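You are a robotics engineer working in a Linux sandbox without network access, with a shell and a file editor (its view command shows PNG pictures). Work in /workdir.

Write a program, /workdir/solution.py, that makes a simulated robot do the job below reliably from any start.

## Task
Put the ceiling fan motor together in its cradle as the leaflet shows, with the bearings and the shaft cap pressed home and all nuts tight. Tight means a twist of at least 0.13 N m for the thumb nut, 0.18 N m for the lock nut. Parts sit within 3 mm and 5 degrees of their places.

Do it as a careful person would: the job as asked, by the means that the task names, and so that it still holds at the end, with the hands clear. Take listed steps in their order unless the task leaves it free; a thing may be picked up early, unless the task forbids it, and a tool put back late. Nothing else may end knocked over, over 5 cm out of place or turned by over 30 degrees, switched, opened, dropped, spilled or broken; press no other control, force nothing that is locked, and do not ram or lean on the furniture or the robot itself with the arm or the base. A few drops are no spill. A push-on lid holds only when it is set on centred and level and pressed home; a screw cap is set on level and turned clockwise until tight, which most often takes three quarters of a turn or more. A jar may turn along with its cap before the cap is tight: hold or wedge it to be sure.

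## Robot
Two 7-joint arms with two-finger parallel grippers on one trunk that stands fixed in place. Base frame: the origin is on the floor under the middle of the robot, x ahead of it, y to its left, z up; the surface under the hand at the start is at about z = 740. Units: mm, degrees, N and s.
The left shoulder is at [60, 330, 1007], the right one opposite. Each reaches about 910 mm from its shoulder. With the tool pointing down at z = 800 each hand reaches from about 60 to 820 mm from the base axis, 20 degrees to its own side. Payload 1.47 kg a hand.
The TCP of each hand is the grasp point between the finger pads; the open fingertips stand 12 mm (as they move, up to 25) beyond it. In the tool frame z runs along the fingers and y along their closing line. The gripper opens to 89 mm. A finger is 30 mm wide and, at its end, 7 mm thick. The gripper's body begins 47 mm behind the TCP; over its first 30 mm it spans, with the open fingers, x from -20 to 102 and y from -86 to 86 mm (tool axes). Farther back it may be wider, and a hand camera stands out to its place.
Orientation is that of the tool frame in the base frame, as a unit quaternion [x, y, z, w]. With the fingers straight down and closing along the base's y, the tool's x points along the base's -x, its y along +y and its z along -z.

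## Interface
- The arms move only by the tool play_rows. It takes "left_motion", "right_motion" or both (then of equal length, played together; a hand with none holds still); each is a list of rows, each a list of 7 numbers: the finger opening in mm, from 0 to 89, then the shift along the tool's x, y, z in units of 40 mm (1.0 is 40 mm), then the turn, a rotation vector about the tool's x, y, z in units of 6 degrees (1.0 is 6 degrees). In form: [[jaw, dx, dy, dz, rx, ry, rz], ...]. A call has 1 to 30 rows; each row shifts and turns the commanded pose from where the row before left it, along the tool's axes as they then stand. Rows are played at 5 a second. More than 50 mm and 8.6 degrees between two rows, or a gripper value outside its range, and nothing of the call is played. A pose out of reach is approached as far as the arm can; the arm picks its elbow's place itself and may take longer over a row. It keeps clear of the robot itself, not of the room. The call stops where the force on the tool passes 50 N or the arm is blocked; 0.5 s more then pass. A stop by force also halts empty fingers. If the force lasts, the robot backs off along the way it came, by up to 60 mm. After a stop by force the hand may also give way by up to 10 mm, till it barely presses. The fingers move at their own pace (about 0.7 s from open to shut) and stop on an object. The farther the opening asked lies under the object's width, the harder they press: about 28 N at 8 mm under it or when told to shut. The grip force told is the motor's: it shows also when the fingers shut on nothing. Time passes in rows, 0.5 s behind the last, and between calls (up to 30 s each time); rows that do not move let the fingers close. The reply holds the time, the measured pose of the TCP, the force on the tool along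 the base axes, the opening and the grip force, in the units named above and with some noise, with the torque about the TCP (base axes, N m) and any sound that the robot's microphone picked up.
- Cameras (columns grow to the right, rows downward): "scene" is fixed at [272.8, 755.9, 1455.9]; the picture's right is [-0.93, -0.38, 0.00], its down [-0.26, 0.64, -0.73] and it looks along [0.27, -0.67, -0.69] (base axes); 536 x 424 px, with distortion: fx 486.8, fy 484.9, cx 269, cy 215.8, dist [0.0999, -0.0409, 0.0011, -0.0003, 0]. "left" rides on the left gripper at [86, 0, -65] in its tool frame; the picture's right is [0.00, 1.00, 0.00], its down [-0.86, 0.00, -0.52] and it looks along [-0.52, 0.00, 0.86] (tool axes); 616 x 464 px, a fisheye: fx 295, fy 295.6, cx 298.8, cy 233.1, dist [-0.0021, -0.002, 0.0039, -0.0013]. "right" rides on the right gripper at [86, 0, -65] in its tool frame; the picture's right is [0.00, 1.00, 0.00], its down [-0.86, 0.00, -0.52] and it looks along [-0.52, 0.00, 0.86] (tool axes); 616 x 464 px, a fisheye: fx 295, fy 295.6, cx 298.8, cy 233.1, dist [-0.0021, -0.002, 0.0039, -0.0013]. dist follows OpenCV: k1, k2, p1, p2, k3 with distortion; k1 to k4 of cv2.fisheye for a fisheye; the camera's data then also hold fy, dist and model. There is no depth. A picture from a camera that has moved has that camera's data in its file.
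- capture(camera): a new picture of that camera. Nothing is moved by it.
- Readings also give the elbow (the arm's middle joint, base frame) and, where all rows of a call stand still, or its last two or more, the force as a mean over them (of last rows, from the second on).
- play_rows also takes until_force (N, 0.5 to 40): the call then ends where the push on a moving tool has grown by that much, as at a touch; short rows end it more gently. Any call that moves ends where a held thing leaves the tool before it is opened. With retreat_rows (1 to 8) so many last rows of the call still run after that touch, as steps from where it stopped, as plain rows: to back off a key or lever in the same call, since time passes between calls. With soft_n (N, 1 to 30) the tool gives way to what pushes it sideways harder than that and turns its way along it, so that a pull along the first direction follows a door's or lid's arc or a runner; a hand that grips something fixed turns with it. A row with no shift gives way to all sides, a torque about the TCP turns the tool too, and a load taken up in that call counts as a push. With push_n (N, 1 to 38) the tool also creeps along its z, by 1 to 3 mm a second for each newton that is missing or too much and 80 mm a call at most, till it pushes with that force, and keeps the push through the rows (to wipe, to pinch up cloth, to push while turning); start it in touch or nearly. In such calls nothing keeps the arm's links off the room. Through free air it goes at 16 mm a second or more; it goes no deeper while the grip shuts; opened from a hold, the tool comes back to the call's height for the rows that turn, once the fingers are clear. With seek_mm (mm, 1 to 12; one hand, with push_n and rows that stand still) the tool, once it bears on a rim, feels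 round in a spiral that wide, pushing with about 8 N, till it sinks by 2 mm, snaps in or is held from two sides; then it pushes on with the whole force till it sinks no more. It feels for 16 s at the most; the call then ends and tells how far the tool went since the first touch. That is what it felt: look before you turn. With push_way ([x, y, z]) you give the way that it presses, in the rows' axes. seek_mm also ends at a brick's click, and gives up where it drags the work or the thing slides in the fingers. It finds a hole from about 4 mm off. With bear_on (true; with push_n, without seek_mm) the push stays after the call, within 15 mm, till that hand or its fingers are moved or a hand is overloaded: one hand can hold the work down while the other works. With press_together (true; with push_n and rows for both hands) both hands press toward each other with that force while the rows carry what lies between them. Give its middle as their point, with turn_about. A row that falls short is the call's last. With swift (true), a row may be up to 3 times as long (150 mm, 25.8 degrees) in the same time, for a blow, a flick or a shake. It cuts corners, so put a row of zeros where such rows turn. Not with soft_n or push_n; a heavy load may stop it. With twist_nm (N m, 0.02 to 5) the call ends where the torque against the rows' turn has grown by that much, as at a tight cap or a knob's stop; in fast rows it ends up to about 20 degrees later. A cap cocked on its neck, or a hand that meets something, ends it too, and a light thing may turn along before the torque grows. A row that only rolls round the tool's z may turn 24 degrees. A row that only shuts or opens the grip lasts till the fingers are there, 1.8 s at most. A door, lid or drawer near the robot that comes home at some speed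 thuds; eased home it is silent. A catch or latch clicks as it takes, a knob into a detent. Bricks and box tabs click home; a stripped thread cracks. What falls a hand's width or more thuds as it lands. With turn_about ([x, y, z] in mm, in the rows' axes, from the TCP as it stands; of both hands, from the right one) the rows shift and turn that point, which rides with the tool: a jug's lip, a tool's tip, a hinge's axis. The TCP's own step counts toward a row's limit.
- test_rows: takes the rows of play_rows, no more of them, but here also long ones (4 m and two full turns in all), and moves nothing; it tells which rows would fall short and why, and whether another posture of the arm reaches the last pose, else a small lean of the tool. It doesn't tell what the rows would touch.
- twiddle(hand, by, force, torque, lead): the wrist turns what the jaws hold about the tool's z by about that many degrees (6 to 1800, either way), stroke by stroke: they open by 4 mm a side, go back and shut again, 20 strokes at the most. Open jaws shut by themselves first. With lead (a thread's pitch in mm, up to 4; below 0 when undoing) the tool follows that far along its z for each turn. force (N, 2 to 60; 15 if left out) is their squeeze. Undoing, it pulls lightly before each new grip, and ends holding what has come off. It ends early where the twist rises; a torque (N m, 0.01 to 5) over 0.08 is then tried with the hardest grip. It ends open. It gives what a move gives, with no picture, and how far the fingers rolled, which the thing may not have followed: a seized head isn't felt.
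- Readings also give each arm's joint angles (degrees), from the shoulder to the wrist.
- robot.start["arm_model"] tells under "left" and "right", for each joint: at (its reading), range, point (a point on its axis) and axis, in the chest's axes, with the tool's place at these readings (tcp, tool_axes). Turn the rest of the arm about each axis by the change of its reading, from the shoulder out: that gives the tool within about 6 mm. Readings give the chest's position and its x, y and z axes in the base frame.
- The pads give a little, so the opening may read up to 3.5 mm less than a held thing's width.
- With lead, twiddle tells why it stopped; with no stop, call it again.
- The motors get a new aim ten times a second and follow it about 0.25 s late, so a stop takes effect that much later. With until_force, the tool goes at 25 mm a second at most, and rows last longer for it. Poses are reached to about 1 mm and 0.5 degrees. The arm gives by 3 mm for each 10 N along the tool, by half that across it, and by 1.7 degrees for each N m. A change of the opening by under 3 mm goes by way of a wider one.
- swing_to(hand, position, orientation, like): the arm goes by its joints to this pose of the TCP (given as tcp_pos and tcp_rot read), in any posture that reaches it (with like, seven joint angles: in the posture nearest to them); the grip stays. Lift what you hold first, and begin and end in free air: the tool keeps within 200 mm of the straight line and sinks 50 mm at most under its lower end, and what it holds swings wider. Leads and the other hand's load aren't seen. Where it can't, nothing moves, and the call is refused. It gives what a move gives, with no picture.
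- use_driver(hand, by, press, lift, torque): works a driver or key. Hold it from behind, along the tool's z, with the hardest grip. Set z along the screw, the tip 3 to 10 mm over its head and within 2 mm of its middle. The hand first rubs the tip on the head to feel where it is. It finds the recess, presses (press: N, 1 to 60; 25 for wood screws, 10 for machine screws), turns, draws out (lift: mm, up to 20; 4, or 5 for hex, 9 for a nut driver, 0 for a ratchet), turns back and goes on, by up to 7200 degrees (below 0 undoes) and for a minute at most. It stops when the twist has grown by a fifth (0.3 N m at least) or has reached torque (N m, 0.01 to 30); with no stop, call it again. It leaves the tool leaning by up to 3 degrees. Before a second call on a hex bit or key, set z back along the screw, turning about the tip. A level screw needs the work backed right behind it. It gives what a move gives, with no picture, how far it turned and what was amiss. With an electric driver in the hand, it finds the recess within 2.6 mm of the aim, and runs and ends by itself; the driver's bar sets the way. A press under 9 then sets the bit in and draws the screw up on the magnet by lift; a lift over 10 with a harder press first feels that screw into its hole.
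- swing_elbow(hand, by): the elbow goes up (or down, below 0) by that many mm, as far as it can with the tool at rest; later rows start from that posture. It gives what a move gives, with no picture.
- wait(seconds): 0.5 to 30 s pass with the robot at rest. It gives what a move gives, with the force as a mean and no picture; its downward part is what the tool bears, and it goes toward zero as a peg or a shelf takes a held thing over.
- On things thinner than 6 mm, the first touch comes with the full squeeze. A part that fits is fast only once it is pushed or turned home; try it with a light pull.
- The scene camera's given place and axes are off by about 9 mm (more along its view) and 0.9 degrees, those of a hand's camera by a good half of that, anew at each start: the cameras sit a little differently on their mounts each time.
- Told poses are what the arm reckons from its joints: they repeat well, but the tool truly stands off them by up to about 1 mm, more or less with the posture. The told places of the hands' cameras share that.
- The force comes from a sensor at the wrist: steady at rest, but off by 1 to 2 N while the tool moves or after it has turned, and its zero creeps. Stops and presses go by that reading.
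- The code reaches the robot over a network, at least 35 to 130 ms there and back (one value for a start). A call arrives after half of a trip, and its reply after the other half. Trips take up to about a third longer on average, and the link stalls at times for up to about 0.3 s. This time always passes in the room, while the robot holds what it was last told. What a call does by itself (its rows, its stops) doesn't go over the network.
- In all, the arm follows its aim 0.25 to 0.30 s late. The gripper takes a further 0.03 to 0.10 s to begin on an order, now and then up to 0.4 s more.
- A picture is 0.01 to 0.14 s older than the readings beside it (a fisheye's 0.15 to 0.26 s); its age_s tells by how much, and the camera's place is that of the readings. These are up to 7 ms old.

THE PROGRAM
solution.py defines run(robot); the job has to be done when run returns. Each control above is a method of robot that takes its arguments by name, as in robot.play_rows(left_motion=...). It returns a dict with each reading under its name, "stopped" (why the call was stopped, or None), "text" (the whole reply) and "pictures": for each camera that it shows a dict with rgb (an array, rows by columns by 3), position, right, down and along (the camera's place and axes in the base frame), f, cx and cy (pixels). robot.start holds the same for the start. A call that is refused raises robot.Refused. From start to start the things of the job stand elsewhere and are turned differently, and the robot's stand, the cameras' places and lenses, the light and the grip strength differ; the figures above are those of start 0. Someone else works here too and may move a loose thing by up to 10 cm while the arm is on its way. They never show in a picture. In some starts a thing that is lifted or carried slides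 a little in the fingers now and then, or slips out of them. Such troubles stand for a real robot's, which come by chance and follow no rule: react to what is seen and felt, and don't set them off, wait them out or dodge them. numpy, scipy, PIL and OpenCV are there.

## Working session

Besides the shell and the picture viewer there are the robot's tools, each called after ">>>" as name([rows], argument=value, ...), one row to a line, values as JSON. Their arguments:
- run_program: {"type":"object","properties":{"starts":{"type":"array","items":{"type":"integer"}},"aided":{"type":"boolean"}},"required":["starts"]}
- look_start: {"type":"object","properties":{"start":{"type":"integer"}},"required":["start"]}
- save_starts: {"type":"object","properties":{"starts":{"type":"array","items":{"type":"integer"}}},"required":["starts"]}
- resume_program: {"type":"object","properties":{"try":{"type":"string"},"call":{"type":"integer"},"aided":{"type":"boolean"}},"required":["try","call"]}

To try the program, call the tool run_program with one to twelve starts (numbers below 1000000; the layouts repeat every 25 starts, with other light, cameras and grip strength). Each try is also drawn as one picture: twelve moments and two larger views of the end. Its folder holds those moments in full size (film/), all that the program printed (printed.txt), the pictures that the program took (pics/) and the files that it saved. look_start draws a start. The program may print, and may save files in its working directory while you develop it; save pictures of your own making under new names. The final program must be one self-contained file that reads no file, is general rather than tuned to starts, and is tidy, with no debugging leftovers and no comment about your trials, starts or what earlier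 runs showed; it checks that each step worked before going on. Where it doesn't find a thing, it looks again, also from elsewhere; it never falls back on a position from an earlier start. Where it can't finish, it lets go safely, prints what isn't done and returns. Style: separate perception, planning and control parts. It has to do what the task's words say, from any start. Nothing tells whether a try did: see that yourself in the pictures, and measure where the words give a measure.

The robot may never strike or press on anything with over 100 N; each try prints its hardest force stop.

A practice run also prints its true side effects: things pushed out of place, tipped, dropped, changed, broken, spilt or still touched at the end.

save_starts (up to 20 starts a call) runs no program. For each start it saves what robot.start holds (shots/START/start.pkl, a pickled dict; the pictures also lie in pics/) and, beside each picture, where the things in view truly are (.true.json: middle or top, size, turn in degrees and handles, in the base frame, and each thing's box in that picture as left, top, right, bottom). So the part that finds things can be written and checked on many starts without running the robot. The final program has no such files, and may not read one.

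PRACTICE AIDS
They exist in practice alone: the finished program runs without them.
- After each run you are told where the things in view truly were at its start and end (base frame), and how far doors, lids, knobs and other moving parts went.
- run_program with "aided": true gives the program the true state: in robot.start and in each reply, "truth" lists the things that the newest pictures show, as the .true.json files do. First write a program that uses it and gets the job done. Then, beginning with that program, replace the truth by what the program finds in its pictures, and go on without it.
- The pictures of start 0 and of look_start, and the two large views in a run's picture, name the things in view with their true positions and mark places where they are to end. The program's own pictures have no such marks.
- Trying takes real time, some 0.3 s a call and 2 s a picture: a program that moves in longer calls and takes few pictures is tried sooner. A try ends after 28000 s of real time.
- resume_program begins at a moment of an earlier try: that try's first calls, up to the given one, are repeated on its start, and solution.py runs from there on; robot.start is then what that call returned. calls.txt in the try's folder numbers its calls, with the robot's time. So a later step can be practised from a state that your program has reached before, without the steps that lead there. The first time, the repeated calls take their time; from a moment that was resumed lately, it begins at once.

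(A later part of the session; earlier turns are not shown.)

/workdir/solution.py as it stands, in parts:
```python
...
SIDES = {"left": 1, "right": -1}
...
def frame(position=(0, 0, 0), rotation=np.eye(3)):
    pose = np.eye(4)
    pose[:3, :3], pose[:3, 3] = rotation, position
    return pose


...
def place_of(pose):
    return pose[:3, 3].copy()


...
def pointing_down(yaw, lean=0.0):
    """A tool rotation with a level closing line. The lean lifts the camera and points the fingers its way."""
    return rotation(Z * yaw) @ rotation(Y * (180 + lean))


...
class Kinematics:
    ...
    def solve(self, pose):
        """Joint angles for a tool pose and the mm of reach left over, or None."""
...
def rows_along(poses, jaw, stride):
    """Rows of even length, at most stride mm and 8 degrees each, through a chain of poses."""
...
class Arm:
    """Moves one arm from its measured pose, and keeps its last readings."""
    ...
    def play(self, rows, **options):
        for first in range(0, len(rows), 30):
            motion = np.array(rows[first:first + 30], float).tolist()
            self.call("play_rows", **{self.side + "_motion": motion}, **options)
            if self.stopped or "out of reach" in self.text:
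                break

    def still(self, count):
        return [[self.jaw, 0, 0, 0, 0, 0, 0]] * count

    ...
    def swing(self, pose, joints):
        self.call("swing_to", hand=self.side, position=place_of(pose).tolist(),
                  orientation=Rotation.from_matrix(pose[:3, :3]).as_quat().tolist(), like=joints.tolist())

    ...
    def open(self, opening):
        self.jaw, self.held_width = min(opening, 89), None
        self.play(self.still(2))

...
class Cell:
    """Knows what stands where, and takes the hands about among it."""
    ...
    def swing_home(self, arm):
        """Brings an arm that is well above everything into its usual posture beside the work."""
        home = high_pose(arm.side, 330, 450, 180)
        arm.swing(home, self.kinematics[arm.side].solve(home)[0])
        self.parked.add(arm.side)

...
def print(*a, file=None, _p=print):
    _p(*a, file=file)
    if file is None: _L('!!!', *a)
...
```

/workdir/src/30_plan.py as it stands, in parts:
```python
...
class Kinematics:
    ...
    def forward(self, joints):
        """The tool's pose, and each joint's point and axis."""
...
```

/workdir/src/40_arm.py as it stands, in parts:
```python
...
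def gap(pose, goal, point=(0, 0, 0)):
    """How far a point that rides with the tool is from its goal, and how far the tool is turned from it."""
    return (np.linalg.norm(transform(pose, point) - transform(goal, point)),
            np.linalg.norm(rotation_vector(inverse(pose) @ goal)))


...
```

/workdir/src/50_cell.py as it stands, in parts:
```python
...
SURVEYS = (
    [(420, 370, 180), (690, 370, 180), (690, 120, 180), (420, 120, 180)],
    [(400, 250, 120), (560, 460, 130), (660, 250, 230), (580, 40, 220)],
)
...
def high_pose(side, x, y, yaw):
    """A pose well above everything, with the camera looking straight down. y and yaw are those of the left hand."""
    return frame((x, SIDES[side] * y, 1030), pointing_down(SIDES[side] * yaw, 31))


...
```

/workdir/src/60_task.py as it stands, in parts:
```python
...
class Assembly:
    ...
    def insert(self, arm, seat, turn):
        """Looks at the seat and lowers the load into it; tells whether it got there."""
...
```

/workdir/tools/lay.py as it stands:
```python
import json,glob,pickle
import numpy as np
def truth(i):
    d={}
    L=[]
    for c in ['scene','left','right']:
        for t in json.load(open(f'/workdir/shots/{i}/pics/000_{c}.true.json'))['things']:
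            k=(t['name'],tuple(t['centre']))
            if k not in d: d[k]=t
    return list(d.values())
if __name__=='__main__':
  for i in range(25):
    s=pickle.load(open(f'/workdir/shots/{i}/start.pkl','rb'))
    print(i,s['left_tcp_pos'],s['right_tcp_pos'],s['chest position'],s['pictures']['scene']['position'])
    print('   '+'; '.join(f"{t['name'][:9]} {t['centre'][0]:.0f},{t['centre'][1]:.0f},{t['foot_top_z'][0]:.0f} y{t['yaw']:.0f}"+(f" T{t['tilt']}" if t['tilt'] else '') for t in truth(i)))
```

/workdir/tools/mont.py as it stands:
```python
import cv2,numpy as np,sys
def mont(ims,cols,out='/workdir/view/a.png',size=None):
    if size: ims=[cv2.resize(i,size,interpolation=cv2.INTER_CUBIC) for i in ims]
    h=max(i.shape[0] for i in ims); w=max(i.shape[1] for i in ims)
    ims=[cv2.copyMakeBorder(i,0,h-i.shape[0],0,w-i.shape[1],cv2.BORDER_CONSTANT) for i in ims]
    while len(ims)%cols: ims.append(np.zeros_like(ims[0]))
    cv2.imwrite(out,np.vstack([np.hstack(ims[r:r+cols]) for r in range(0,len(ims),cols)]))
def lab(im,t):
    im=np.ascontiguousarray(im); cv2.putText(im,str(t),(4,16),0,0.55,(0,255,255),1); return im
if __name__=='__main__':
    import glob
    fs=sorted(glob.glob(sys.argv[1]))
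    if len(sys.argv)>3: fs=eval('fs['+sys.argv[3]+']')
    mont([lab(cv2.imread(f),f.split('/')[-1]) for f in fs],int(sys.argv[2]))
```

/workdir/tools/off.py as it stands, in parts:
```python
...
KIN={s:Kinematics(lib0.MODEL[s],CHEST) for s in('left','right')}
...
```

```bash
cd /workdir; awk '/=== STEP 9/,/=== STEP 10/' runs/025_start1/log.txt | grep -v "settle" | sed 's/stopped in row/@/; s/(left hand): //; s/(right hand): //; s/the torque grew by the amount asked/TORQUE/; s/the force on the tool changed by as much as was asked/FORCE/' | cut -c1-190 | sed -n 22,260p | awk '!/follow/' | head -150
```

```text
 723 1168.7   . r touch 2 {'until_force': 4} 584.3 19.5 939.4 y-150.1 l1 o22.8 F [-0.1 -0.4 -0.6] 
 724 1170.7   . r touch 7 {'until_force': 4} 583.5 20.8 925.5 y-150.1 l1 o22.8 F [-0.2  0.1 -0.4] 
 725 1174.5   . r touch 16 {'until_force': 4} 584.7 19.2 895.5 y-150.1 l0 o22.8 F [-0.6  0.2 -0.3] 
 726 1177.5   . r touch 12 {'until_force': 4} 583.7 19.6 876.9 y-150.1 l1 o22.8 F [-0.7 -0.2  0.1] @ 12 FORCE
 727 1179.6   . r press 8 {'push_n': 5} 584.7 20.5 876.5 y-150.1 l1 o22.8 F [-2.3 -1.9  6.2] 
 728 1180.4   . r ease_off 1  584.7 20.4 876.5 y-150.1 l1 o22.8 F [-0.6 -0.1  0.3] 
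 729 1181.5   . r open 2  584.7 20.4 876.5 y-150.1 l1 o31.9 F [-0.2 -0.3 -0.2] 
 737 1188.8 sharpen lock nut [733, 736] was (583.7 20.6 848.0 y30.1 t0.0) now (583.6 20.6 848.0 y30.1 t0.0) s0.52 TRUE(583.0 20.0 848..862 y31 t0)
 737 1188.8 inspect lock nut [733, 736] want (583.7 20.6 848.0 y30.1 t0.0) seen (583.6 20.6 848.0 y30.1 t0.0) m0.50 TRUE(583.0 20.0 848..862 y31 t0)
 737 1188.8 # tighten_lock_nut 
 739 1194.6   . l open 2  330.1 449.0 1031.6 y180.0 l31 o32.9 F [ 0.1 -0.2  0.4] 
 743 1201.4 sharpen lock nut [743] was (583.6 20.6 848.0 y30.1 t0.0) now (581.3 21.7 848.0 y30.1 t0.0) s0.41 TRUE(583.0 20.0 848..862 y31 t0)
 745 1204.7   . l touch 7 {'until_force': 5} 581.1 21.8 867.4 y-60.7 l0 o32.9 F [-0.1  0.4 -0.3] 
 746 1206.2   . l roll 2  581.3 21.5 869.1 y-60.7 l0 o30.8 F [-0.2 -0.2  0. ] 
 747 1208.1   . l roll 12 {'twist_nm': 0.08} 582.9 21.8 868.7 y-123.8 l0 o23.9 F [0.2 0.8 1.3] @ 5 TORQUE
 748 1210.2   . l roll 5  582.9 22.5 868.0 y-60.4 l0 o31.5 F [0.4 0.6 0.1] 
 750 1212.8   . l roll 12 {'twist_nm': 0.08} 582.6 21.9 867.8 y-95.1 l0 o23.2 F [0.  0.6 0.8] @ 4 TORQUE
 751 1214.3   . l roll 3  582.3 21.5 868.1 y-60.4 l0 o31.9 F [0. 0. 0.] 
 753 1217.5   . l roll 12 {'twist_nm': 0.08} 583.2 22.0 867.4 y-136.5 l0 o22.8 F [-0.1  0.3  1.7] @ 6 TORQUE
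 754 1219.4   . l roll 5  583.2 22.5 868.6 y-60.5 l0 o31.5 F [-0.3 -0.1  0. ] 
 756 1222.9   . l roll 12 {'twist_nm': 0.08} 582.6 21.8 867.7 y-123.7 l0 o23.2 F [0.3 0.6 1.5] @ 5 TORQUE
 757 1225.2   . l roll 5  582.7 22.5 868.6 y-60.4 l0 o31.9 F [-0.3  0.3 -0.3] 
 759 1227.7   . l roll 12 {'twist_nm': 0.08} 582.0 21.8 867.1 y-101.3 l1 o23.2 F [0.2 0.1 1. ] @ 5 TORQUE
 760 1229.3   . l roll 4  582.5 22.2 868.2 y-60.1 l1 o31.9 F [0.3 0.5 0.2] 
 762 1232.4   . l roll 12 {'twist_nm': 0.08} 582.6 21.8 867.8 y-132.0 l1 o22.8 F [0.5 0.4 1.3] @ 6 TORQUE
 763 1234.5   . l roll 5  582.5 21.7 868.0 y-60.4 l1 o31.5 F [ 0.2 -0.1 -0.2] 
 765 1238.6   . l roll 12 {'twist_nm': 0.08} 582.7 21.4 867.4 y-161.2 l1 o22.8 F [0.1 0.3 1.8] @ 7 TORQUE
 766 1240.7   . l roll 7  583.0 21.2 868.5 y-60.1 l1 o31.5 F [ 0.4  0.1 -0.2] 
 768 1244.2   . l roll 12 {'twist_nm': 0.08} 582.8 21.2 867.7 y-149.7 l1 o23.2 F [-0.5  0.5  1.6] @ 6 TORQUE
 769 1246.5   . l roll 6  583.1 22.2 868.2 y-60.1 l1 o30.8 F [-0.2  0.4 -0.1] 
 771 1249.7   . l roll 12 {'twist_nm': 0.08} 582.2 21.3 868.0 y-122.4 l0 o23.6 F [0.4 0.9 1.4] @ 5 TORQUE
 772 1251.5   . l roll 5  581.7 21.4 867.7 y-60.0 l0 o31.5 F [ 0.1  0.1 -0.4] 
 773 1254.2   . l roll 12 {'twist_nm': 0.08} 582.7 21.4 867.0 y-142.3 l0 o23.2 F [0.3 1.  1.5] @ 6 TORQUE
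 774 1256.1   . l roll 6  582.6 21.7 868.2 y-60.2 l0 o31.9 F [-0.2  0.1 -0.2] 
 776 1259.1   . l roll 12 {'twist_nm': 0.08} 582.1 20.9 867.8 y-127.8 l0 o23.6 F [0.1 0.5 1.3] @ 5 TORQUE
 776 1259.1 # turn_carrier 
 777 1260.3   . l open 2  582.1 20.9 867.9 y-127.8 l0 o31.5 F [-0.6  0.6  1.4] 
 780 1262.7 recognise carrier [780] was (583.9 21.1 823.0 y90.1 t0.0) now (581.6 23.0 823.0 y87.6 t0.0) m0.57 TRUE(583.0 21.0 823..839 y87 t0)
 781 1265.7   . l touch 10 {'until_force': 5} 581.4 20.8 868.0 y-127.8 l0 o31.5 F [ 0.1  0.2 -0.1] 
 782 1267.3   . l roll 5  582.4 20.5 867.3 y-60.5 l0 o31.5 F [ 1.1 -0.1 -1.6] 
 785 1271.2   . l roll 7 {'twist_nm': 0.08} 582.5 22.1 867.6 y-110.8 l0 o23.2 F [0.  0.6 1. ] @ 5 TORQUE
 786 1272.3   . l open 2  582.5 22.1 867.6 y-110.8 l0 o30.8 F [-0.3  0.5  1.2] 
 789 1274.7 recognise carrier [789] was (583.9 21.1 823.0 y87.6 t0.0) now (581.5 22.5 823.0 y86.5 t0.0) m0.55 TRUE(583.0 21.0 823..839 y86 t0)
 790 1277.7   . l touch 10 {'until_force': 5} 582.5 21.9 867.1 y-110.8 l0 o30.8 F [-0.3  0.1  0.1] 
 791 1279.1   . l roll 4  582.2 22.1 868.8 y-60.7 l0 o30.8 F [ 0.4 -0.2 -1. ] 
 793 1281.6   . l roll 7 {'twist_nm': 0.08} 582.1 22.2 867.8 y-91.0 l0 o23.9 F [ 0.  -0.4  0.6] @ 4 TORQUE
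 794 1282.8   . l open 2  582.2 22.3 867.8 y-91.0 l0 o31.5 F [-0.4  0.3  0.5] 
 797 1285.2 recognise carrier [797] was (583.9 21.1 823.0 y86.5 t0.0) now (581.2 22.4 823.0 y86.3 t0.0) m0.51 TRUE(583.0 21.0 823..839 y86 t0)
 798 1288.0   . l touch 9 {'until_force': 5} 582.7 22.4 867.1 y-91.0 l0 o31.5 F [-0.1 -0.1  0.2] 
 799 1289.2   . l roll 3  582.6 22.1 868.7 y-60.7 l1 o31.5 F [-0.2 -0.3 -0.8] 
 801 1292.3   . l roll 7 {'twist_nm': 0.08} 582.8 21.8 868.4 y-116.8 l0 o23.6 F [0.1 0.3 1.7] @ 5 TORQUE
 802 1293.5   . l open 2  582.8 21.8 868.3 y-116.8 l0 o31.5 F [-0.4  0.5  1.4] 
 805 1295.9 recognise carrier [805] was (583.9 21.1 823.0 y86.3 t0.0) now (581.6 22.7 823.0 y85.9 t0.0) m0.56 TRUE(583.0 21.0 823..839 y86 t0)
 806 1299.0   . l touch 10 {'until_force': 5} 582.5 22.3 868.0 y-116.8 l0 o31.5 F [0.1 0.2 0.1] 
 807 1300.3   . l roll 4  583.2 21.8 868.9 y-60.6 l1 o31.5 F [ 0.5 -0.6 -0.9] 
 809 1303.9   . l roll 7 {'twist_nm': 0.08} 582.5 22.1 867.8 y-127.7 l1 o23.2 F [0.2 0.5 1.6] @ 6 TORQUE
 810 1305.1   . l open 2  582.6 22.1 867.8 y-127.6 l1 o31.2 F [-0.7  0.6  1.4] 
 813 1307.5 recognise carrier [813] was (583.9 21.1 823.0 y85.9 t0.0) now (581.6 22.9 823.0 y86.0 t0.0) m0.55 TRUE(582.0 21.0 823..839 y86 t0)
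 814 1310.5   . l touch 10 {'until_force': 5} 582.5 22.0 867.7 y-127.6 l1 o31.2 F [-0.1  0.2  0. ] 
 815 1312.0   . l roll 5  583.3 22.5 867.2 y-60.3 l1 o31.2 F [ 0.6 -0.3 -1.6] 
 818 1315.9   . l roll 7 {'twist_nm': 0.08} 581.8 21.9 867.7 y-105.9 l1 o23.6 F [0.7 0.3 1.2] @ 4 TORQUE
 819 1317.1   . l open 2  581.8 21.9 867.8 y-105.9 l1 o31.5 F [-0.3  0.3  1.2] 
 822 1319.5 recognise carrier [822] was (583.9 21.1 823.0 y86.0 t0.0) now (581.5 22.8 823.0 y85.9 t0.0) m0.51 TRUE(583.0 21.0 823..839 y86 t0)
 823 1322.5   . l touch 10 {'until_force': 5} 582.6 22.1 867.8 y-105.8 l1 o31.5 F [-0.1 -0.1  0.3] 
 824 1323.8   . l roll 4  582.5 22.0 867.8 y-60.2 l1 o31.5 F [ 0.3 -0.2 -0.9] 
 826 1327.5   . l roll 7 {'twist_nm': 0.08} 582.2 21.8 868.5 y-123.7 l1 o22.8 F [0.4 0.8 1.6] @ 5 TORQUE
 827 1328.6   . l open 2  582.2 21.7 868.4 y-123.7 l1 o31.2 F [-0.2  0.6  1.3] 
 830 1331.0 recognise carrier [830] was (583.9 21.1 823.0 y85.9 t0.0) now (581.6 22.9 823.0 y85.5 t0.0) m0.58 TRUE(582.0 21.0 823..839 y86 t0)
 831 1333.8   . l touch 9 {'until_force': 5} 582.9 21.9 868.2 y-123.7 l1 o31.2 F [-0.1  0.   0.4] 
 832 1335.4   . l roll 5  582.5 21.5 869.0 y-60.3 l1 o31.2 F [ 0.8 -0.5 -1.3] 
 834 1338.6   . l roll 7 {'twist_nm': 0.08} 582.7 21.5 867.1 y-141.7 l0 o23.6 F [0.  0.  1.5] @ 6 TORQUE
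 835 1339.8   . l open 2  582.7 21.5 867.2 y-141.7 l0 o31.2 F [-0.6  0.5  1.5] 
 838 1342.2 recognise carrier [838] was (583.9 21.1 823.0 y85.5 t0.0) now (581.5 23.2 823.0 y85.4 t0.0) m0.54 TRUE(582.0 21.0 823..839 y85 t0)
 839 1345.2   . l touch 10 {'until_force': 5} 583.2 21.1 866.9 y-141.7 l0 o31.2 F [ 0.1 -0.1  0.3] 
 840 1347.0   . l roll 6  582.9 22.1 867.7 y-60.3 l0 o31.2 F [ 0.9 -0.8 -1.5] 
 843 1350.6   . l roll 7 {'twist_nm': 0.08} 582.0 22.1 868.3 y-89.4 l0 o22.8 F [-0.3  0.4  0.8] @ 4 TORQUE
 843 1350.6 !!! lock nut: the carrier does not turn into place
 843 1350.6 # withdraw 
 844 1351.8   . l open 2  582.0 22.0 868.3 y-89.5 l0 o31.9 F [-0.5  0.2  0.8] 
 846 1357.5 # tighten_lock_nut 
 847 1359.0   . r open 2  329.2 -449.4 1029.0 y179.8 l31 o33.2 F [-0.3 -0.9  0.3] 
 851 1367.1 sharpen lock nut [851] was (581.3 21.7 839.0 y30.1 t0.0) now (586.7 20.1 839.1 y30.1 t0.0) s0.51 TRUE(582.0 20.0 843..857 y-55 t0)
 856 1373.2   . r touch 7 {'until_force': 5} 586.4 19.8 867.7 y4.0 l0 o33.2 F [ 0.  -0.2  0.1] 
 857 1374.2   . r roll 2  586.3 19.8 867.7 y4.0 l0 o31.5 F [ 0.  -0.5  0.2] 
 858 1379.3   . r roll 12 {'twist_nm': 0.08} 583.1 21.8 867.4 y143.8 l1 o23.6 F [-6.9  1.6  7.3] 
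 858 1379.3 # turn_carrier 
 859 1380.5   . r open 2  586.1 20.0 867.5 y143.7 l0 o31.5 F [-2.6  1.6  6.2] 
 862 1382.9 recognise carrier [862] was (583.9 21.1 823.0 y85.4 t0.0) now (583.3 21.0 823.0 y82.8 t0.0) m0.57 TRUE(583.0 21.0 822..840 y83 t1)
 863 1385.9   . r touch 10 {'until_force': 5} 585.9 19.9 867.2 y143.7 l0 o31.5 F [ 0.2 -0.1 -0.1] 
 864 1389.2   . r roll 13  585.9 19.9 868.8 y4.4 l0 o31.5 F [ 2.5 -1.5 -5.8] 
 866 1392.3   . r roll 5 {'twist_nm': 0.08} 585.8 19.5 867.2 y-57.6 l1 o23.6 F [-4.3 -2.6  4.1] 
 867 1394.0   . r open 2  585.7 19.5 867.2 y-57.8 l1 o31.5 F [-1.2  0.7  2.8] 
 870 1396.5 recognise carrier [870] was (583.9 21.1 823.0 y82.8 t0.0) now (583.0 21.1 823.0 y81.1 t0.0) m0.56 TRUE(583.0 21.0 823..839 y81 t0)
 871 1399.6   . r touch 10 {'until_force': 5} 585.6 20.1 866.5 y-57.8 l1 o31.5 F [-0.2 -0.2  0.4] 
 872 1401.2   . r roll 5  585.3 20.1 868.3 y3.7 l1 o31.5 F [ 1.2 -1.  -2.8] 
 874 1404.5   . r roll 5 {'twist_nm': 0.08} 586.2 18.6 867.9 y-56.5 l1 o23.9 F [-2.1 -1.7  4.8] 
 875 1405.6   . r open 2  586.6 19.7 866.9 y-56.5 l0 o31.9 F [-1.2  0.4  3.1] 
 878 1408.0 recognise carrier [878] was (583.9 21.1 823.0 y81.1 t0.0) now (583.0 21.5 823.0 y80.9 t0.0) m0.57 TRUE(583.0 21.0 823..839 y81 t0)
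 879 1411.0   . r touch 10 {'until_force': 5} 586.9 20.1 867.1 y-56.5 l0 o31.9 F [ 0.1 -0.3  0.2] 
 880 1412.7   . r roll 5  586.9 19.7 868.5 y4.2 l0 o31.9 F [ 0.9 -0.7 -3.2] 
 881 1414.8   . r roll 4 {'twist_nm': 0.08} 586.6 18.6 868.6 y-55.9 l1 o22.8 F [-3.4 -2.1  4.3] 
 882 1416.6   . r open 2  586.5 18.5 868.6 y-55.9 l1 o31.2 F [-1.4  0.8  3.1] 
 885 1419.2 recognise carrier [885] was (583.9 21.1 823.0 y80.9 t0.0) now (582.8 21.2 823.0 y80.7 t0.0) m0.57 TRUE(582.0 21.0 823..839 y81 t0)
 886 1421.9   . r touch 9 {'until_force': 5} 586.6 18.3 868.3 y-55.9 l1 o31.2 F [0.3 0.3 0.1] 
 887 1423.3   . r roll 4  586.5 18.9 868.6 y3.9 l1 o31.2 F [ 1.5 -0.6 -3.2] 
 889 1425.8   . r roll 4 {'twist_nm': 0.08} 585.9 18.7 868.2 y-56.1 l1 o23.6 F [-3.  -0.6  3.4] 
 890 1427.0   . r open 2  586.9 19.3 868.1 y-56.1 l1 o31.5 F [-1.2  0.6  2.6] 
 893 1429.4 recognise carrier [893] was (583.9 21.1 823.0 y80.7 t0.0) now (583.0 21.1 823.0 y80.1 t0.0) m0.54 TRUE(582.0 21.0 823..839 y80 t0)
 894 1432.3   . r touch 10 {'until_force': 5} 586.9 20.2 867.9 y-56.1 l1 o31.5 F [ 0.1  0.  -0.2] 
 895 1433.9   . r roll 5  586.8 20.6 867.6 y4.1 l1 o31.5 F [ 1.2 -1.1 -3.6] 
 896 1435.5   . r roll 4 {'twist_nm': 0.08} 586.8 18.2 867.7 y-55.4 l1 o23.9 F [-2.6 -1.9  4.3] 
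 897 1436.6   . r open 2  587.3 20.3 867.7 y-54.9 l1 o31.9 F [-1.2  0.6  3. ] 
 900 1439.0 recognise carrier [900] was (583.9 21.1 823.0 y80.1 t0.0) now (582.8 21.1 823.0 y79.9 t0.0) m0.56 TRUE(582.0 21.0 823..839 y80 t0)
 901 1441.8   . r touch 9 {'until_force': 5} 587.2 20.5 867.7 y-54.9 l1 o31.9 F [0.2 0.1 0. ] 
 902 1443.2   . r roll 4  587.2 20.7 867.8 y4.2 l1 o31.9 F [ 1.1 -0.4 -3.4] 
 904 1445.7   . r roll 4 {'twist_nm': 0.08} 585.9 18.2 867.6 y-55.5 l1 o22.8 F [-3.1 -2.2  3.9] 
 905 1446.8   . r open 2  586.7 20.2 867.9 y-55.0 l0 o31.2 F [-1.3  0.5  2.9] 
 908 1449.2 recognise carrier [908] was (583.9 21.1 823.0 y79.9 t0.0) now (582.9 21.2 823.0 y79.1 t0.0) m0.58 TRUE(582.0 21.0 823..839 y79 t0)
 909 1452.1   . r touch 9 {'until_force': 5} 586.1 20.9 867.6 y-55.0 l0 o31.2 F [-0.1  0.2  0.2] 
 910 1453.5   . r roll 4  586.2 21.1 867.9 y4.0 l0 o31.2 F [ 0.9 -0.8 -2.9] 
 912 1456.0   . r roll 4 {'twist_nm': 0.08} 586.0 18.4 867.8 y-54.5 l1 o23.9 F [-3.1 -2.4  4.4] 
 913 1457.2   . r open 2  586.5 19.7 868.0 y-54.1 l0 o31.5 F [-1.4  0.7  2.6] 
 916 1459.6 recognise carrier [916] was (583.9 21.1 823.0 y79.1 t0.0) now (582.7 21.0 823.0 y78.9 t0.0) m0.58 TRUE(582.0 21.0 823..839 y79 t0)
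 917 1462.5   . r touch 9 {'until_force': 5} 585.1 19.4 867.8 y-54.1 l0 o31.5 F [-0.3 -0.3 -0.3] 
 918 1463.8   . r roll 4  586.0 20.5 869.0 y4.4 l0 o31.5 F [ 1.2 -0.8 -2.4] 
 921 1467.3   . r roll 4 {'twist_nm': 0.08} 586.4 18.8 867.9 y-54.3 l1 o23.6 F [-2.6 -1.7  4.7] 
 921 1467.3 !!! lock nut: the carrier does not turn into place
 921 1467.3 # withdraw 
 922 1468.5   . r open 2  586.1 20.2 867.2 y-54.0 l0 o32.9 F [-1.   0.7  2.9] 
 924 1474.5 # tighten_lock_nut 
 925 1476.0   . l open 2  331.6 451.1 1030.1 y179.8 l31 o33.2 F [-0.6  0.6  2.5] 
 929 1482.9 sharpen lock nut [929] was (586.7 20.1 839.0 y30.1 t0.0) now (581.9 21.7 839.1 y30.1 t0.0) s0.45 TRUE(583.0 21.0 840..854 y-28 t0)
 932 1487.1   . l touch 7 {'until_force': 5} 582.0 21.7 866.8 y-60.1 l0 o33.2 F [0.2 0.5 0. ] 
 933 1488.6   . l roll 2  581.8 21.5 868.4 y-60.7 l0 o31.2 F [0.1 0.3 0.2] 
 934 1491.0   . l roll 12 {'twist_nm': 0.08} 582.7 21.6 867.8 y-119.7 l0 o22.8 F [0.3 0.3 1.2] @ 5 TORQUE
 934 1491.0 # turn_carrier 
 935 1492.1   . l open 2  582.7 21.6 867.9 y-119.2 l0 o31.2 F [-0.7  0.4  1.6] 
 938 1494.5 recognise carrier [938] was (583.9 21.1 823.0 y78.9 t0.0) now (581.2 23.1 823.0 y78.8 t0.0) m0.53 TRUE(582.0 21.0 823..839 y79 t0)
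 939 1497.5   . l touch 10 {'until_force': 5} 582.6 21.7 867.5 y-119.2 l0 o31.2 F [0.  0.  0.2] 
 940 1498.9   . l roll 4  582.5 21.6 868.9 y-60.3 l0 o31.2 F [ 0.  -0.6 -1.2] 
 941 1502.1   . l roll 6 {'twist_nm': 0.08} 583.0 21.5 868.5 y-154.5 l0 o23.6 F [ 1.  -1.9  2. ] 
 942 1503.2   . l open 2  582.9 22.0 868.2 y-154.3 l1 o31.5 F [-0.6  0.8  1.9] 
 945 1505.6 recognise carrier [945] was (583.9 21.1 823.0 y78.8 t0.0) now (581.9 23.3 823.0 y77.4 t0.0) m0.57 TRUE(583.0 21.0 823..839 y77 t0)
 946 1508.5   . l touch 9 {'until_force': 5} 582.5 22.6 868.5 y-154.5 l0 o31.5 F [0.1 0.  0. ] 
 947 1510.4   . l roll 6  582.9 22.3 868.6 y-60.3 l1 o31.5 F [ 0.6 -0.5 -1.9] 
 949 1513.9   . l roll 6 {'twist_nm': 0.08} 583.1 21.8 867.6 y-132.5 l1 o23.6 F [0.7 0.1 1.6] @ 6 TORQUE
 950 1515.1   . l open 2  583.1 21.8 867.6 y-132.2 l1 o31.5 F [-0.6  0.5  1.7] 
 953 1517.5 recognise carrier [953] was (583.9 21.1 823.0 y77.4 t0.0) now (581.5 23.1 823.0 y75.8 t0.0) m0.58 TRUE(583.0 21.0 823..839 y76 t0)
 954 1520.3   . l touch 9 {'until_force': 5} 583.0 21.7 867.3 y-132.2 l1 o31.5 F [-0.2  0.1 -0.1] 
 955 1521.8   . l roll 5  582.0 21.3 868.3 y-60.3 l0 o31.5 F [ 0.4 -0.9 -1.3] 
```

```bash
cd /workdir; cat > tools/exp.py <<'E'
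"""exp.py FILE: solution.py = sources + the experiment's run()"""
import sys,glob
s=''.join(open(f).read() for f in sorted(glob.glob('/workdir/src/[0-9]*.py')))
open('/workdir/solution.py','w').write(s+'\nnp.set_printoptions(suppress=True,linewidth=250,precision=0)\n'+open(sys.argv[1]).read())
E
cat > /tmp/x1.py <<'E'
def run(robot):
    cell=Cell(robot); J={}
    rd=Arm.read
    def read(s,r): rd(s,r); s.j=np.array(r[s.side+'_joint angles']); s.e=np.array(r[s.side+'_elbow'])
    Arm.read=read
    f=open('log.txt','w')
    for a in cell.arms.values(): cell.swing_home(a)
    def go(a,x,y,z,yaw,lean,n=2):
        sg=SIDES[a.side]; p=frame((x,sg*y,z),pointing_down(sg*yaw,lean)); rows=rows_along([a.pose,p],89,35)
        for part in np.array_split(np.array(rows),min(n,len(rows))):
            a.play(part.tolist()+a.still(1)); s=cell.kinematics[a.side].solve(a.pose)
            print(a.side[0],place_of(a.pose),'J',a.j,'elbow',a.e,'mine',s and s[0],'OUT' if 'out of reach' in a.text else '',file=f)
    a=cell.arms['left']; print(a.j,file=f)
    go(a,580,20,960,150,0,4); go(a,500,-150,950,130,0); go(a,330,450,1030,180,31,3)
    print('far home',file=f)
    h=frame((520,470,1020),pointing_down(190,10)); a.swing(h,cell.kinematics['left'].solve(h)[0]); print(a.j,file=f)
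    go(a,580,20,960,150,0,3); go(a,500,-150,950,130,0,1); go(a,390,280,930,180,38,4); go(a,580,20,975,180,38,3); go(a,500,-150,950,130,0,2); go(a,300,200,930,150,0,3); go(a,800,300,930,180,20,3); go(a,520,470,1020,190,10,1)
    cell.swing_home(a)
    a=cell.arms['right']; print(a.j,file=f)
    go(a,630,140,900,170,0,4)
E
python3 tools/exp.py /tmp/x1.py
```

```text
(no output)
```

>>> run_program(starts=[2])

```text
start 2: the program ran to its end; ended at 70 s after 37 calls; force stops 0; side effects: none; picture: runs/026_start2/film.png
truly, at the start (base frame, mm): rotor ring middle [761.0, 324.0, 748.0], turned -165.0 degrees; wound fan stator middle [712.0, 114.0, 825.0], turned -97.0 degrees; top cover middle [481.0, 256.0, 760.0], turned 72.0 degrees; capacitor carrier middle [662.0, -292.0, 748.0], turned -176.0 degrees; round capacitor middle [481.0, 79.0, 762.0], turned -11.0 degrees; terminal block middle [518.0, -295.0, 752.0], turned -94.0 degrees; canopy middle [454.0, -473.0, 774.0], turned 165.0 degrees; thumb nut middle [631.0, -141.0, 752.0], turned 4.0 degrees; thumb nut middle [821.0, -351.0, 752.0], turned -151.0 degrees; thumb nut middle [533.0, -129.0, 752.0], turned -6.0 degrees; red bearing middle [655.0, 211.0, 745.0], turned -128.0 degrees; blue bearing middle [460.0, -250.0, 745.0], turned 22.0 degrees; lock nut middle [302.0, -207.0, 747.0], turned 151.0 degrees; shaft cap middle [759.0, -64.0, 747.0], turned -96.0 degrees; bottom cover middle [591.0, -30.0, 771.0], turned -90.0 degrees; wooden stator ring middle [712.0, 114.0, 750.0], turned -97.0 degrees
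truly, at the end (base frame, mm): rotor ring middle [761.0, 324.0, 748.0], turned -165.0 degrees; wound fan stator middle [712.0, 114.0, 825.0], turned -97.0 degrees; top cover middle [481.0, 256.0, 760.0], turned 72.0 degrees; capacitor carrier middle [662.0, -292.0, 748.0], turned -176.0 degrees; round capacitor middle [481.0, 79.0, 762.0], turned -11.0 degrees; terminal block middle [518.0, -295.0, 752.0], turned -94.0 degrees; canopy middle [454.0, -473.0, 774.0], turned 165.0 degrees; thumb nut middle [631.0, -141.0, 752.0], turned 4.0 degrees; thumb nut middle [821.0, -351.0, 752.0], turned -151.0 degrees; thumb nut middle [533.0, -129.0, 752.0], turned -6.0 degrees; red bearing middle [655.0, 211.0, 745.0], turned -128.0 degrees; blue bearing middle [460.0, -250.0, 745.0], turned 22.0 degrees; lock nut middle [302.0, -207.0, 747.0], turned 151.0 degrees; shaft cap middle [759.0, -64.0, 747.0], turned -96.0 degrees; bottom cover middle [591.0, -30.0, 771.0], turned -90.0 degrees; leaflet middle [891.0, -44.0, 873.0], turned -88.0 degrees
```

```bash
cd /workdir; cat runs/026_start2/log.txt; awk '/=== STEP 6/,/=== STEP 7/' runs/025_start2/log.txt | grep -v "settle\|follow" | sed 's/stopped in row/@/; s/(left hand): //; s/(right hand): //; s/the torque grew by the amount asked/TORQUE/; s/the force on the tool changed by as much as was asked/FORCE/' | cut -c1-210 | tail -62
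```

```text
[-36. -62.   0. 161.  21.  57. -44.]
l [ 397.  335. 1011.] J [-27. -50.  21. 154.  27.  54. -31.] elbow [-102.  226. 1234.] mine [ -2. -47.   0. 155.   3.  49. -12.] 
l [464. 221. 993.] J [-29. -28.  41. 137.  23.  52. -18.] elbow [ -14.  249. 1284.] mine [ 16. -21.   0. 138.  -3.  49.   1.] 
l [531. 106. 974.] J [-32.  10.  62. 111. -13.  58.  11.] elbow [ 149.  332. 1291.] mine [ 26.   5.   0. 111.  -2.  57.   3.] 
l [580.  20. 959.] J [ -5.  37.  52.  80. -29.  77.  18.] elbow [ 267.  307. 1220.] mine [31. 27.  0. 81.  0. 71.  1.] 
l [540. -65. 954.] J [  5.  42.  53.  75. -33.  78.  17.] elbow [ 273.  269. 1205.] mine [39. 31.  0. 77. -0. 72. -0.] 
l [ 501. -150.  950.] J [ 20.  48.  51.  63. -36.  83.  14.] elbow [ 273.  211. 1177.] mine [47. 39.  0. 65. -0. 76. -2.] 
l [444.  50. 976.] J [-31. -16.  64. 125.  13.  52.  -7.] elbow [  35.  260. 1295.] mine [ 38.  -6.   0. 125.  -5.  51.   7.] 
l [ 387.  250. 1004.] J [-17. -51.  27. 154.  28.  54. -25.] elbow [-123.  248. 1227.] mine [ 15. -46.   0. 155.  -3.  49.  -1.] 
l [ 330.  450. 1031.] J [-33. -62.  -2. 161.  18.  56. -41.] elbow [-138.  205. 1191.] mine [-35. -62.   0. 161.  21.  56. -43.] 
far home
[-18.  -7.   1. 119.   2.  59.  -8.]
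l [541. 309. 999.] J [ -8.  -4.  11. 118.   0.  59.  -2.] elbow [  93.  325. 1303.] mine [  3.  -4.   0. 118.  -0.  59.  -1.] 
l [563. 148. 977.] J [  2.  10.  20. 104.  -5.  63.   5.] elbow [ 160.  309. 1287.] mine [ 20.  10.   0. 104.  -1.  63.   2.] 
l [580.  20. 960.] J [ 14.  29.  23.  82. -12.  72.   8.] elbow [ 233.  266. 1241.] mine [31. 27.  0. 82. -0. 71.  1.] 
l [ 500. -150.  951.] J [ 32.  41.  27.  64. -18.  78.   6.] elbow [ 242.  190. 1196.] mine [47. 38.  0. 65.  0. 76. -2.] 
l [467. -17. 944.] J [ 17.   7.  26. 117. -11.  47.  14.] elbow [ 132.  284. 1292.] mine [ 42.   6.   0. 117.  -6.  46.  11.] 
l [442.  82. 939.] J [ 13. -13.  22. 142.  -5.  31.  16.] elbow [  37.  316. 1303.] mine [ 35. -12.   0. 142. -14.  32.  22.] 
l [417. 181. 934.] J [ 11. -31.  16. 162.  -4.  20.  17.] elbow [ -50.  336. 1284.] mine [ 24. -30.   0. 161. -23.  22.  31.] 
l [392. 280. 928.] J [  5. -49.   7. 179.  -4.  13.  15.] elbow [-128.  339. 1238.] mine None 
l [468. 176. 947.] J [-10. -26.  35. 158.  -8.   9.  34.] elbow [ -24.  284. 1289.] mine [ 20. -21.   0. 154. -49.  16.  64.] 
l [524.  98. 960.] J [-36. -14.  64. 139. -22.  15.  51.] elbow [  47.  262. 1297.] mine [ 29.  -6.   0. 136. -50.  23.  71.] 
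l [581.  20. 974.] J [-85. -18. 116. 119. -15.  22.  49.] elbow [  97.  212. 1278.] mine [ 35.   9.   0. 116. -46.  30.  70.] 
l [540. -66. 962.] J [-103.  -22.  140.  101.    7.   44.   12.] elbow [ 126.  193. 1263.] mine [ 42.  18.   0. 101. -13.  45.  25.] 
l [ 500. -151.  950.] J [-117.  -41.  154.   64.   18.   78.  -11.] elbow [ 184.  136. 1196.] mine [47. 39.  0. 65.  0. 76. -2.] 
l [434. -33. 943.] J [-96. -15. 136. 107.  12.  62.  -7.] elbow [ 108.  223. 1281.] mine [ 44.  11.   0. 107.   0.  62.   1.] 
l [367.  84. 936.] J [-98.  17. 139. 135. -13.  58.  12.] elbow [  87.  381. 1299.] mine [ 39. -13.   0. 136.   0.  57.   2.] 
l [301. 201. 930.] J [-115.   46.  147.  156.  -26.   68.   21.] elbow [  10.  506. 1242.] mine [ 28. -39.   0. 157.  -0.  62.  -2.] 
l [468. 234. 930.] J [-108.   21.  125.  137.  -23.   51.   11.] elbow [  77.  416. 1292.] mine [ 13. -12.   0. 138.  -0.  48.  -7.] 
l [634. 266. 930.] J [-120.  -25.  120.  110.   30.   47.  -24.] elbow [ 172.  225. 1262.] mine [  6.  13.   0. 111.  -1.  42.  -4.] 
l [800. 299. 930.] J [-150.  -53.  132.   66.   44.   57.  -17.] elbow [ 299.  236. 1157.] mine [ 3. 43.  0. 68. -1. 49.  3.] 
l [ 521.  471. 1020.] J [-88. -17.  64. 118.  20.  62. -22.] elbow [ 105.  266. 1294.] mine [-18.  -7.   0. 118.   1.  59.  -8.] 
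[-35. -62.  -0. 161.  20.  56. -43.]
r [ 422. -354.  990.] J [-29. -41.  22. 153.  25.  47. -27.] elbow [ -66. -237. 1260.] mine [ -5. -38.   0. 154.   3.  43. -10.] 
r [ 491. -282.  960.] J [-33. -20.  38. 139.  18.  44. -12.] elbow [  25. -269. 1296.] mine [  7. -16.   0. 139.  -1.  42.   2.] 
r [ 561. -211.  930.] J [-34.   9.  50. 118. -11.  50.  13.] elbow [ 147. -341. 1291.] mine [ 14.   6.   0. 118.  -2.  49.   7.] 
r [ 630. -139.  900.] J [-14.  36.  43.  89. -26.  66.  24.] elbow [ 264. -344. 1223.] mine [19. 28.  0. 90. -0. 62.  9.] 
 391  661.3 # pick thumb nut left lean 0
 392  662.5   . l open 2  331.0 450.3 1029.6 y179.6 l31 o35.6 F [-0.5  0.9  0.1] 
 396  670.4 recognise thumb nut [396] was (533.5 -127.8 740.0 y-0.0 t0.0) now (534.4 -127.5 740.0 y0.0 t0.0) m0.55 TRUE(533.0 -129.0 740..765 y-6 t0)
 399  674.9   . l touch 6 {'until_force': 5} 534.2 -127.6 781.0 y75.2 l0 o35.6 F [ 0.1 -0.3  0.1] 
 401  675.9 sharpen thumb nut [396, 401] was (534.4 -127.5 740.0 y0.0 t0.0) now (534.3 -127.6 740.4 y0.0 t0.0) s0.62 TRUE(533.0 -129.0 740..765 y-6 t0)
 403  678.4   . l open 2  534.5 -127.6 778.3 y75.2 l0 o19.5 F [ 0.2 -0.2  0.4] 
 405  679.4 grip_seen thumb nut [405] was (534.6 -127.4 740.4 y0.0 t0.0) now (534.6 -127.5 740.5 y0.0 t0.2) s0.63 TRUE(534.0 -130.0 740..765 y-5 t1)
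 416  693.6 grip_seen thumb nut [412, 415] was (574.6 35.8 817.0 y15.0 t0.2) now (575.2 35.4 816.7 y15.0 t1.1) s0.50 TRUE(575.0 33.0 816..842 y10 t1)
 416  693.6 sharpen top cover [412, 415] was (582.1 -29.4 778.0 y0.1 t0.0) now (582.5 -28.0 778.3 y-0.8 t0.0) s0.62 TRUE(581.6 -30.3 778..818 y119 t0)
 416  693.6 # lower (545.9 37.5 800.3 y14.2 t0.0) .. (545.9 37.5 784.3 y14.2 t0.0) stop 791.3, tool-foot 38.1
 418  695.8   . l touch 2 {'until_force': 4} 544.9 36.4 838.5 y89.2 l1 o19.5 F [ 0.   0.1 -0.4] 
 419  698.3   . l touch 9 {'until_force': 4} 545.3 36.7 826.4 y89.7 l1 o19.1 F [ 0.6 -0.9  0.6] @ 9 FORCE
 420  700.5   . l press 8 {'push_n': 5} 545.4 36.7 826.3 y89.7 l1 o19.1 F [-2.2  0.7  5.8] 
 421  701.3   . l ease_off 1  545.4 36.7 826.4 y89.7 l1 o19.1 F [ 0.3 -0.9  0.7] 
 422  702.6   . l open 2  545.4 36.7 826.4 y89.7 l1 o28.4 F [ 0.  -0.4  0.5] 
 430  709.9 sharpen thumb nut [426, 429] was (545.9 37.5 788.0 y14.2 t0.0) now (545.9 36.1 788.4 y14.2 t0.0) s0.59 TRUE(545.0 34.0 788..813 y15 t0)
 430  709.9 inspect thumb nut [426, 429] want (545.9 37.5 788.0 y14.2 t0.0) seen (545.9 36.1 788.4 y14.2 t0.0) m0.57 TRUE(545.0 34.0 788..813 y15 t0)
 430  709.9 # tighten_thumb_nut 
 434  717.6   . r open 2  331.0 -450.0 1030.1 y-180.0 l31 o29.0 F [-0.2 -0.2 -0.4] 
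 438  725.5 sharpen thumb nut [438] was (545.9 36.1 788.0 y14.2 t0.0) now (545.4 34.5 788.1 y14.2 t0.0) s0.56 TRUE(545.0 34.0 788..813 y15 t0)
 441  729.9   . r touch 7 {'until_force': 5} 545.9 34.6 825.9 y6.7 l0 o29.0 F [ 0.  -0.3  0. ] 
 442  731.5   . r roll 2  546.3 35.1 826.3 y7.2 l0 o27.1 F [-0.3  0.   0.2] 
 444  735.0   . r roll 8 {'twist_nm': 0.08} 544.8 34.2 826.1 y-122.8 l0 o19.5 F [-3.1 -0.8  0.6] 
 445  737.6   . r roll 8  545.5 33.8 826.2 y7.3 l0 o27.7 F [-0.3  0.1  0.1] 
 446  740.4   . r roll 8 {'twist_nm': 0.08} 545.1 34.2 826.0 y-122.8 l0 o20.1 F [-1.9  1.6 -0.6] 
 447  742.8   . r roll 8  545.8 33.6 826.5 y6.9 l0 o26.7 F [ 0.   0.3 -0.1] 
 449  746.5   . r roll 8 {'twist_nm': 0.08} 545.2 34.4 826.0 y-123.2 l0 o18.8 F [-0.1  0.3 -0.4] 
 450  748.9   . r roll 8  545.3 34.6 825.9 y7.3 l0 o27.1 F [0.1 0.2 0.1] 
 451  751.3   . r roll 8 {'twist_nm': 0.08} 545.5 34.8 825.5 y-123.0 l0 o20.1 F [ 0.1  0.9 -0.5] 
 452  753.8   . r roll 8  545.2 34.4 826.4 y7.5 l0 o26.7 F [-0.4  0.2  0. ] 
 453  757.0   . r roll 8 {'twist_nm': 0.08} 545.6 34.9 826.1 y-122.9 l0 o19.5 F [ 0.6  0.2 -0.4] 
 454  759.4   . r roll 8  545.4 34.5 827.3 y7.3 l0 o27.7 F [-0.3 -0.1  0.1] 
 455  763.0   . r roll 8 {'twist_nm': 0.08} 545.5 34.6 827.2 y-122.8 l0 o19.1 F [-0.2 -0.2  1.5] 
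 456  765.5   . r roll 8  545.6 34.6 825.2 y7.1 l0 o27.1 F [0.1 0.1 0.5] 
 457  768.7   . r roll 8 {'twist_nm': 0.08} 545.5 34.9 824.4 y-122.9 l0 o20.1 F [ 0.8  0.9 -0.9] 
 458  771.9   . r roll 8  545.6 34.2 826.6 y6.7 l0 o26.7 F [-0.2 -0.3 -0.1] 
 459  774.8   . r roll 8 {'twist_nm': 0.08} 545.2 34.4 826.4 y-123.4 l0 o19.1 F [ 0.2  0.3 -0.9] 
 460  777.2   . r roll 8  545.8 34.1 826.4 y7.3 l0 o27.1 F [-0.4  0.1  0.3] 
 461  780.4   . r roll 8 {'twist_nm': 0.08} 544.9 33.9 825.9 y-122.9 l0 o19.5 F [ 0.3  0.3 -0.3] 
 462  782.9   . r roll 8  545.1 34.2 825.8 y7.3 l0 o26.7 F [ 0.2  0.  -0.5] 
 463  785.9   . r roll 8 {'twist_nm': 0.08} 545.2 34.4 825.7 y-123.1 l0 o19.5 F [ 0.2  0.9 -0.8] 
 464  788.3   . r roll 8  544.8 34.5 827.6 y7.3 l0 o26.7 F [-0.5 -0.2 -0.1] 
 466  791.8   . r roll 8 {'twist_nm': 0.08} 545.4 34.2 825.6 y-123.0 l0 o19.1 F [-1.5 -1.2 -0.5] 
 467  794.2   . r roll 8  545.8 34.4 827.1 y7.3 l0 o27.1 F [-0.1 -0.2 -0.3] 
 468  796.6   . r roll 8 {'twist_nm': 0.08} 545.3 34.6 826.7 y-123.2 l0 o20.1 F [ 0.3  0.5 -0.4] 
 469  799.0   . r roll 8  545.5 34.3 825.9 y7.5 l0 o26.7 F [-0.1 -0.3  0. ] 
 470  801.5   . r roll 8 {'twist_nm': 0.08} 545.2 34.1 825.7 y-123.0 l0 o19.1 F [-1.2 -0.5 -0.4] 
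 471  804.1   . r roll 8  546.1 34.2 826.7 y7.3 l0 o27.1 F [ 0.2 -0.2 -0.1] 
 472  806.9   . r roll 8 {'twist_nm': 0.08} 545.6 34.2 826.6 y-122.9 l0 o19.5 F [ 0.5  0.7 -0.2] 
 473  809.3   . r roll 8  546.3 34.2 826.3 y7.5 l0 o26.7 F [ 0.3 -0.2  0.7] 
 475  813.2   . r roll 8 {'twist_nm': 0.08} 545.7 34.8 826.2 y-123.0 l0 o19.5 F [ 2.8  2.  -0.6] 
 476  815.6   . r roll 8  545.2 34.2 826.0 y7.5 l0 o26.7 F [-0.2  0.3  0.1] 
 477  818.0   . r roll 8 {'twist_nm': 0.08} 545.2 34.6 825.7 y-122.9 l0 o19.1 F [ 0.7  0.3 -0.6] 
 478  820.5   . r roll 8  544.8 34.8 827.1 y7.3 l0 o27.1 F [ 0.5 -0.5 -0.5] 
 479  822.6   . r roll 8 {'twist_nm': 0.08} 545.5 34.7 826.4 y-74.3 l0 o19.5 F [ 0.1 -0.2  0.8] @ 7 TORQUE
 480  824.6   . r roll 6  545.1 35.2 825.9 y7.5 l0 o26.7 F [-0.1  0.2  0.4] 
 481  838.2   . r twiddle  {'by': 50, 'torque': 0.18, 'lead': 0.8} 545.2 35.4 826.0 y-6.9 l0 o30.4 F [-0.2  0.2 -0.1] fingers rolled: 37.0 / strokes: 2 / stopped: the twist at the wrist rose to the torque asked
 482  839.3   . r roll 2  545.5 34.9 826.4 y6.9 l0 o27.1 F [ 0.2  0.2 -0.2] 
 483  851.3   . r twiddle  {'by': 50, 'torque': 0.18, 'lead': 0.8} 545.7 35.3 826.3 y-12.7 l0 o30.4 F [-0.2 -0.1  0.2] fingers rolled: 10.0 / strokes: 2 / stopped: the twist at the wrist rose to the torque aske
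 491  859.3 sharpen thumb nut [487, 490] was (545.4 34.5 783.0 y14.2 t0.0) now (546.4 35.5 783.2 y14.2 t0.0) s0.57 TRUE(546.0 35.0 783..808 y-12 t0)
 491  859.3 inspect thumb nut [487, 490] want (545.4 34.5 783.0 y14.2 t0.0) seen (546.4 35.5 783.2 y14.2 t0.0) m0.40 TRUE(546.0 35.0 783..808 y-12 t0)
 491  859.3 === STEP 7 thumb nut cpu 56 mem 305 09:46:31
```

```bash
cd /workdir; python3 - <<'E'
import sys; sys.path.insert(0,'/workdir/tools')
from off import *
k=KIN['left']
for j in ([-85,-18,116,119,-15,22,49],[-103,-22,140,101,7,44,12],[-117,-41,154,64,18,78,-11],[-150,-53,132,66,44,57,-17],[-115,46,147,156,-26,68,21],[-5,37,52,80,-29,77,18],[-175,-40,200,80,10,60,0],[-36,-14,64,139,-22,15,51]):
    j=np.array(j,float); p=k.forward(j)[0]; c=k.solve(p)[0]
    D=np.array([[*(place_of(k.forward(j+t*(c-j))[0])-place_of(p)),gap(k.forward(j+t*(c-j))[0],p)[1]] for t in np.linspace(0,1,21)])
    print(place_of(p).round(),D.min(0).round(),D.max(0).round())
for h in ((560,480,1000,0),(600,500,1000,0),(620,470,1000,0),(620,470,1030,0),(650,470,1000,0)):
    print(h,k.solve(frame(h[:3],pointing_down(190,h[3]))))
for s in SURVEYS:
    for st in s: print(st,k.solve(high_pose('left',*st))[0].round())
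E
for s in 1 2 6 9; do grep -h "# pick" runs/025_start$s/log.txt | awk '{$1="";$2="";$3="";$4="";print}' | tr '\n' ';' | sed 's/  */ /g'; echo; done; sed -n '/=== STEP 4/,$p' runs/025_start13/log.txt | cut -c1-200 | head -8
```

```text
[581.  20. 976.] [-10.  -8.  -0.   0.] [  0.   0. 113.  11.]
[541. -67. 965.] [-20. -10.   0.   0.] [  5.  16. 197.  18.]
[ 499. -154.  955.] [-102.  -27.   -0.    0.] [ 32. 105. 421.  39.]
[800. 297. 923.] [-165. -109.   -0.    0.] [  4. 104. 548.  44.]
[298. 205. 926.] [-101.  -10. -149.    0.] [ 1. 88.  0. 42.]
[578.  17. 963.] [ -9.  -3. -27.   0.] [0. 0. 0. 4.]
[643.  47. 879.] [-59. -47.  -0.   0.] [ 25.  59. 426.  39.]
[525.  97. 960.] [-2. -5.  0.  0.] [ 0.  0. 20.  2.]
(560, 480, 1000, 0) (array([-16.7 ,   8.91,   0.  , 100.62,   0.  ,  70.46,  -6.7 ]), np.float64(142.47015982113322))
(600, 500, 1000, 0) (array([-17.48,  17.84,   0.  ,  88.67,   0.  ,  73.49,  -7.47]), np.float64(103.17278280264452))
(620, 470, 1000, 0) (array([-14.04,  20.21,   0.  ,  85.31,   0.  ,  74.47,  -4.03]), np.float64(93.17182153055467))
(620, 470, 1030, 0) (array([-14.04,  20.16,   0.  ,  80.49,   0.  ,  79.34,  -4.03]), np.float64(79.62460348292234))
(650, 470, 1000, 0) (array([-13.35,  26.85,   0.  ,  75.55,   0.  ,  77.59,  -3.34]), np.float64(66.78839702697064))
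(420, 370, 180) [ -8. -47.   0. 157.   7.  40. -12.]
(690, 370, 180) [ -4.   9.   0. 108.   4.  32.  -7.]
(690, 120, 180) [ 21.  16.   0.  97. -17.  39.  32.]
(420, 120, 180) [ 37. -30.   0. 144. -27.  44.  54.]
(400, 250, 120) [ -2. -39.   0. 148.  32.  60. -75.]
(560, 460, 130) [-26.   1.   0. 112.  34.  64. -90.]
(660, 250, 230) [ 17.  15.   0.  95. -33.  61.  80.]
(580, 40, 220) [ 40.  17.   0.  90. -33.  70.  91.]
 red bearing left lean 0; rotor ring left lean 0; stator left lean 15; blue bearing left lean 38; top cover left lean 38; top cover left lean 38; thumb nut right lean 0; thumb nut left lean 0; thumb nut left lean 0; thumb nut right lean 0; carrier right lean 0; lock nut right lean 0; terminal block left lean 0; terminal block left lean 0; capacitor left lean 0; canopy right lean 0; shaft cap right lean 0;
 red bearing left lean 0; rotor ring left lean 0; stator left lean 15; blue bearing right lean 38; top cover left lean 38; thumb nut right lean 0; thumb nut right lean 0; thumb nut left lean 0; thumb nut right lean 28; carrier right lean 0; lock nut left lean 0; terminal block right lean 0; capacitor left lean 0; canopy right lean 0; shaft cap right lean 28;
 red bearing left lean 0; rotor ring left lean 0; stator left lean 0; blue bearing right lean 38; top cover left lean 38; thumb nut left lean 0; thumb nut left lean 0; thumb nut right lean 0; thumb nut right lean 0; carrier left lean 0; carrier right lean 0; lock nut left lean 0; terminal block right lean 15; capacitor right lean 0; canopy right lean 15; shaft cap left lean 0;
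 red bearing left lean 28; red bearing right lean 28; rotor ring left lean 0; stator left lean 15; blue bearing right lean 38; top cover left lean 38; thumb nut left lean 0; thumb nut left lean 0; thumb nut right lean 0; thumb nut right lean 0; carrier right lean 0; lock nut right lean 0; terminal block right lean 0; capacitor right lean 0; canopy right lean 0; shaft cap right lean 15;
 237  345.6 === STEP 4 top cover cpu 40 mem 304 09:33:16
 237  345.6 # pick top cover left lean 38
 238  346.9   . l open 2  577.9 72.7 865.6 y149.6 l38 o59.2 F [-0.2 -0.6 -0.4] 
 239  348.2   . l follow 3  577.7 72.7 902.2 y149.6 l38 o59.2 F [-0.3  0.  -0.5] 
 240  350.8   . l follow 10  395.0 275.0 873.2 y-169.2 l38 o59.2 F [-0.1  0.1 -0.1] 
 241  351.8   . l follow 2  394.1 274.3 855.4 y-168.3 l38 o59.2 F [-0.2 -0.3  0.2] 
 243  352.9 recognise top cover [243] was (400.8 275.4 740.0 y26.3 t0.0) now (399.6 276.1 740.0 y26.4 t0.0) m0.61 TRUE(398.9 275.7 740..780 y146 t0)
 244  354.5   . l follow 4  393.3 274.9 820.0 y-168.3 l38 o59.2 F [-0.2 -0.2 -0.1] 
```

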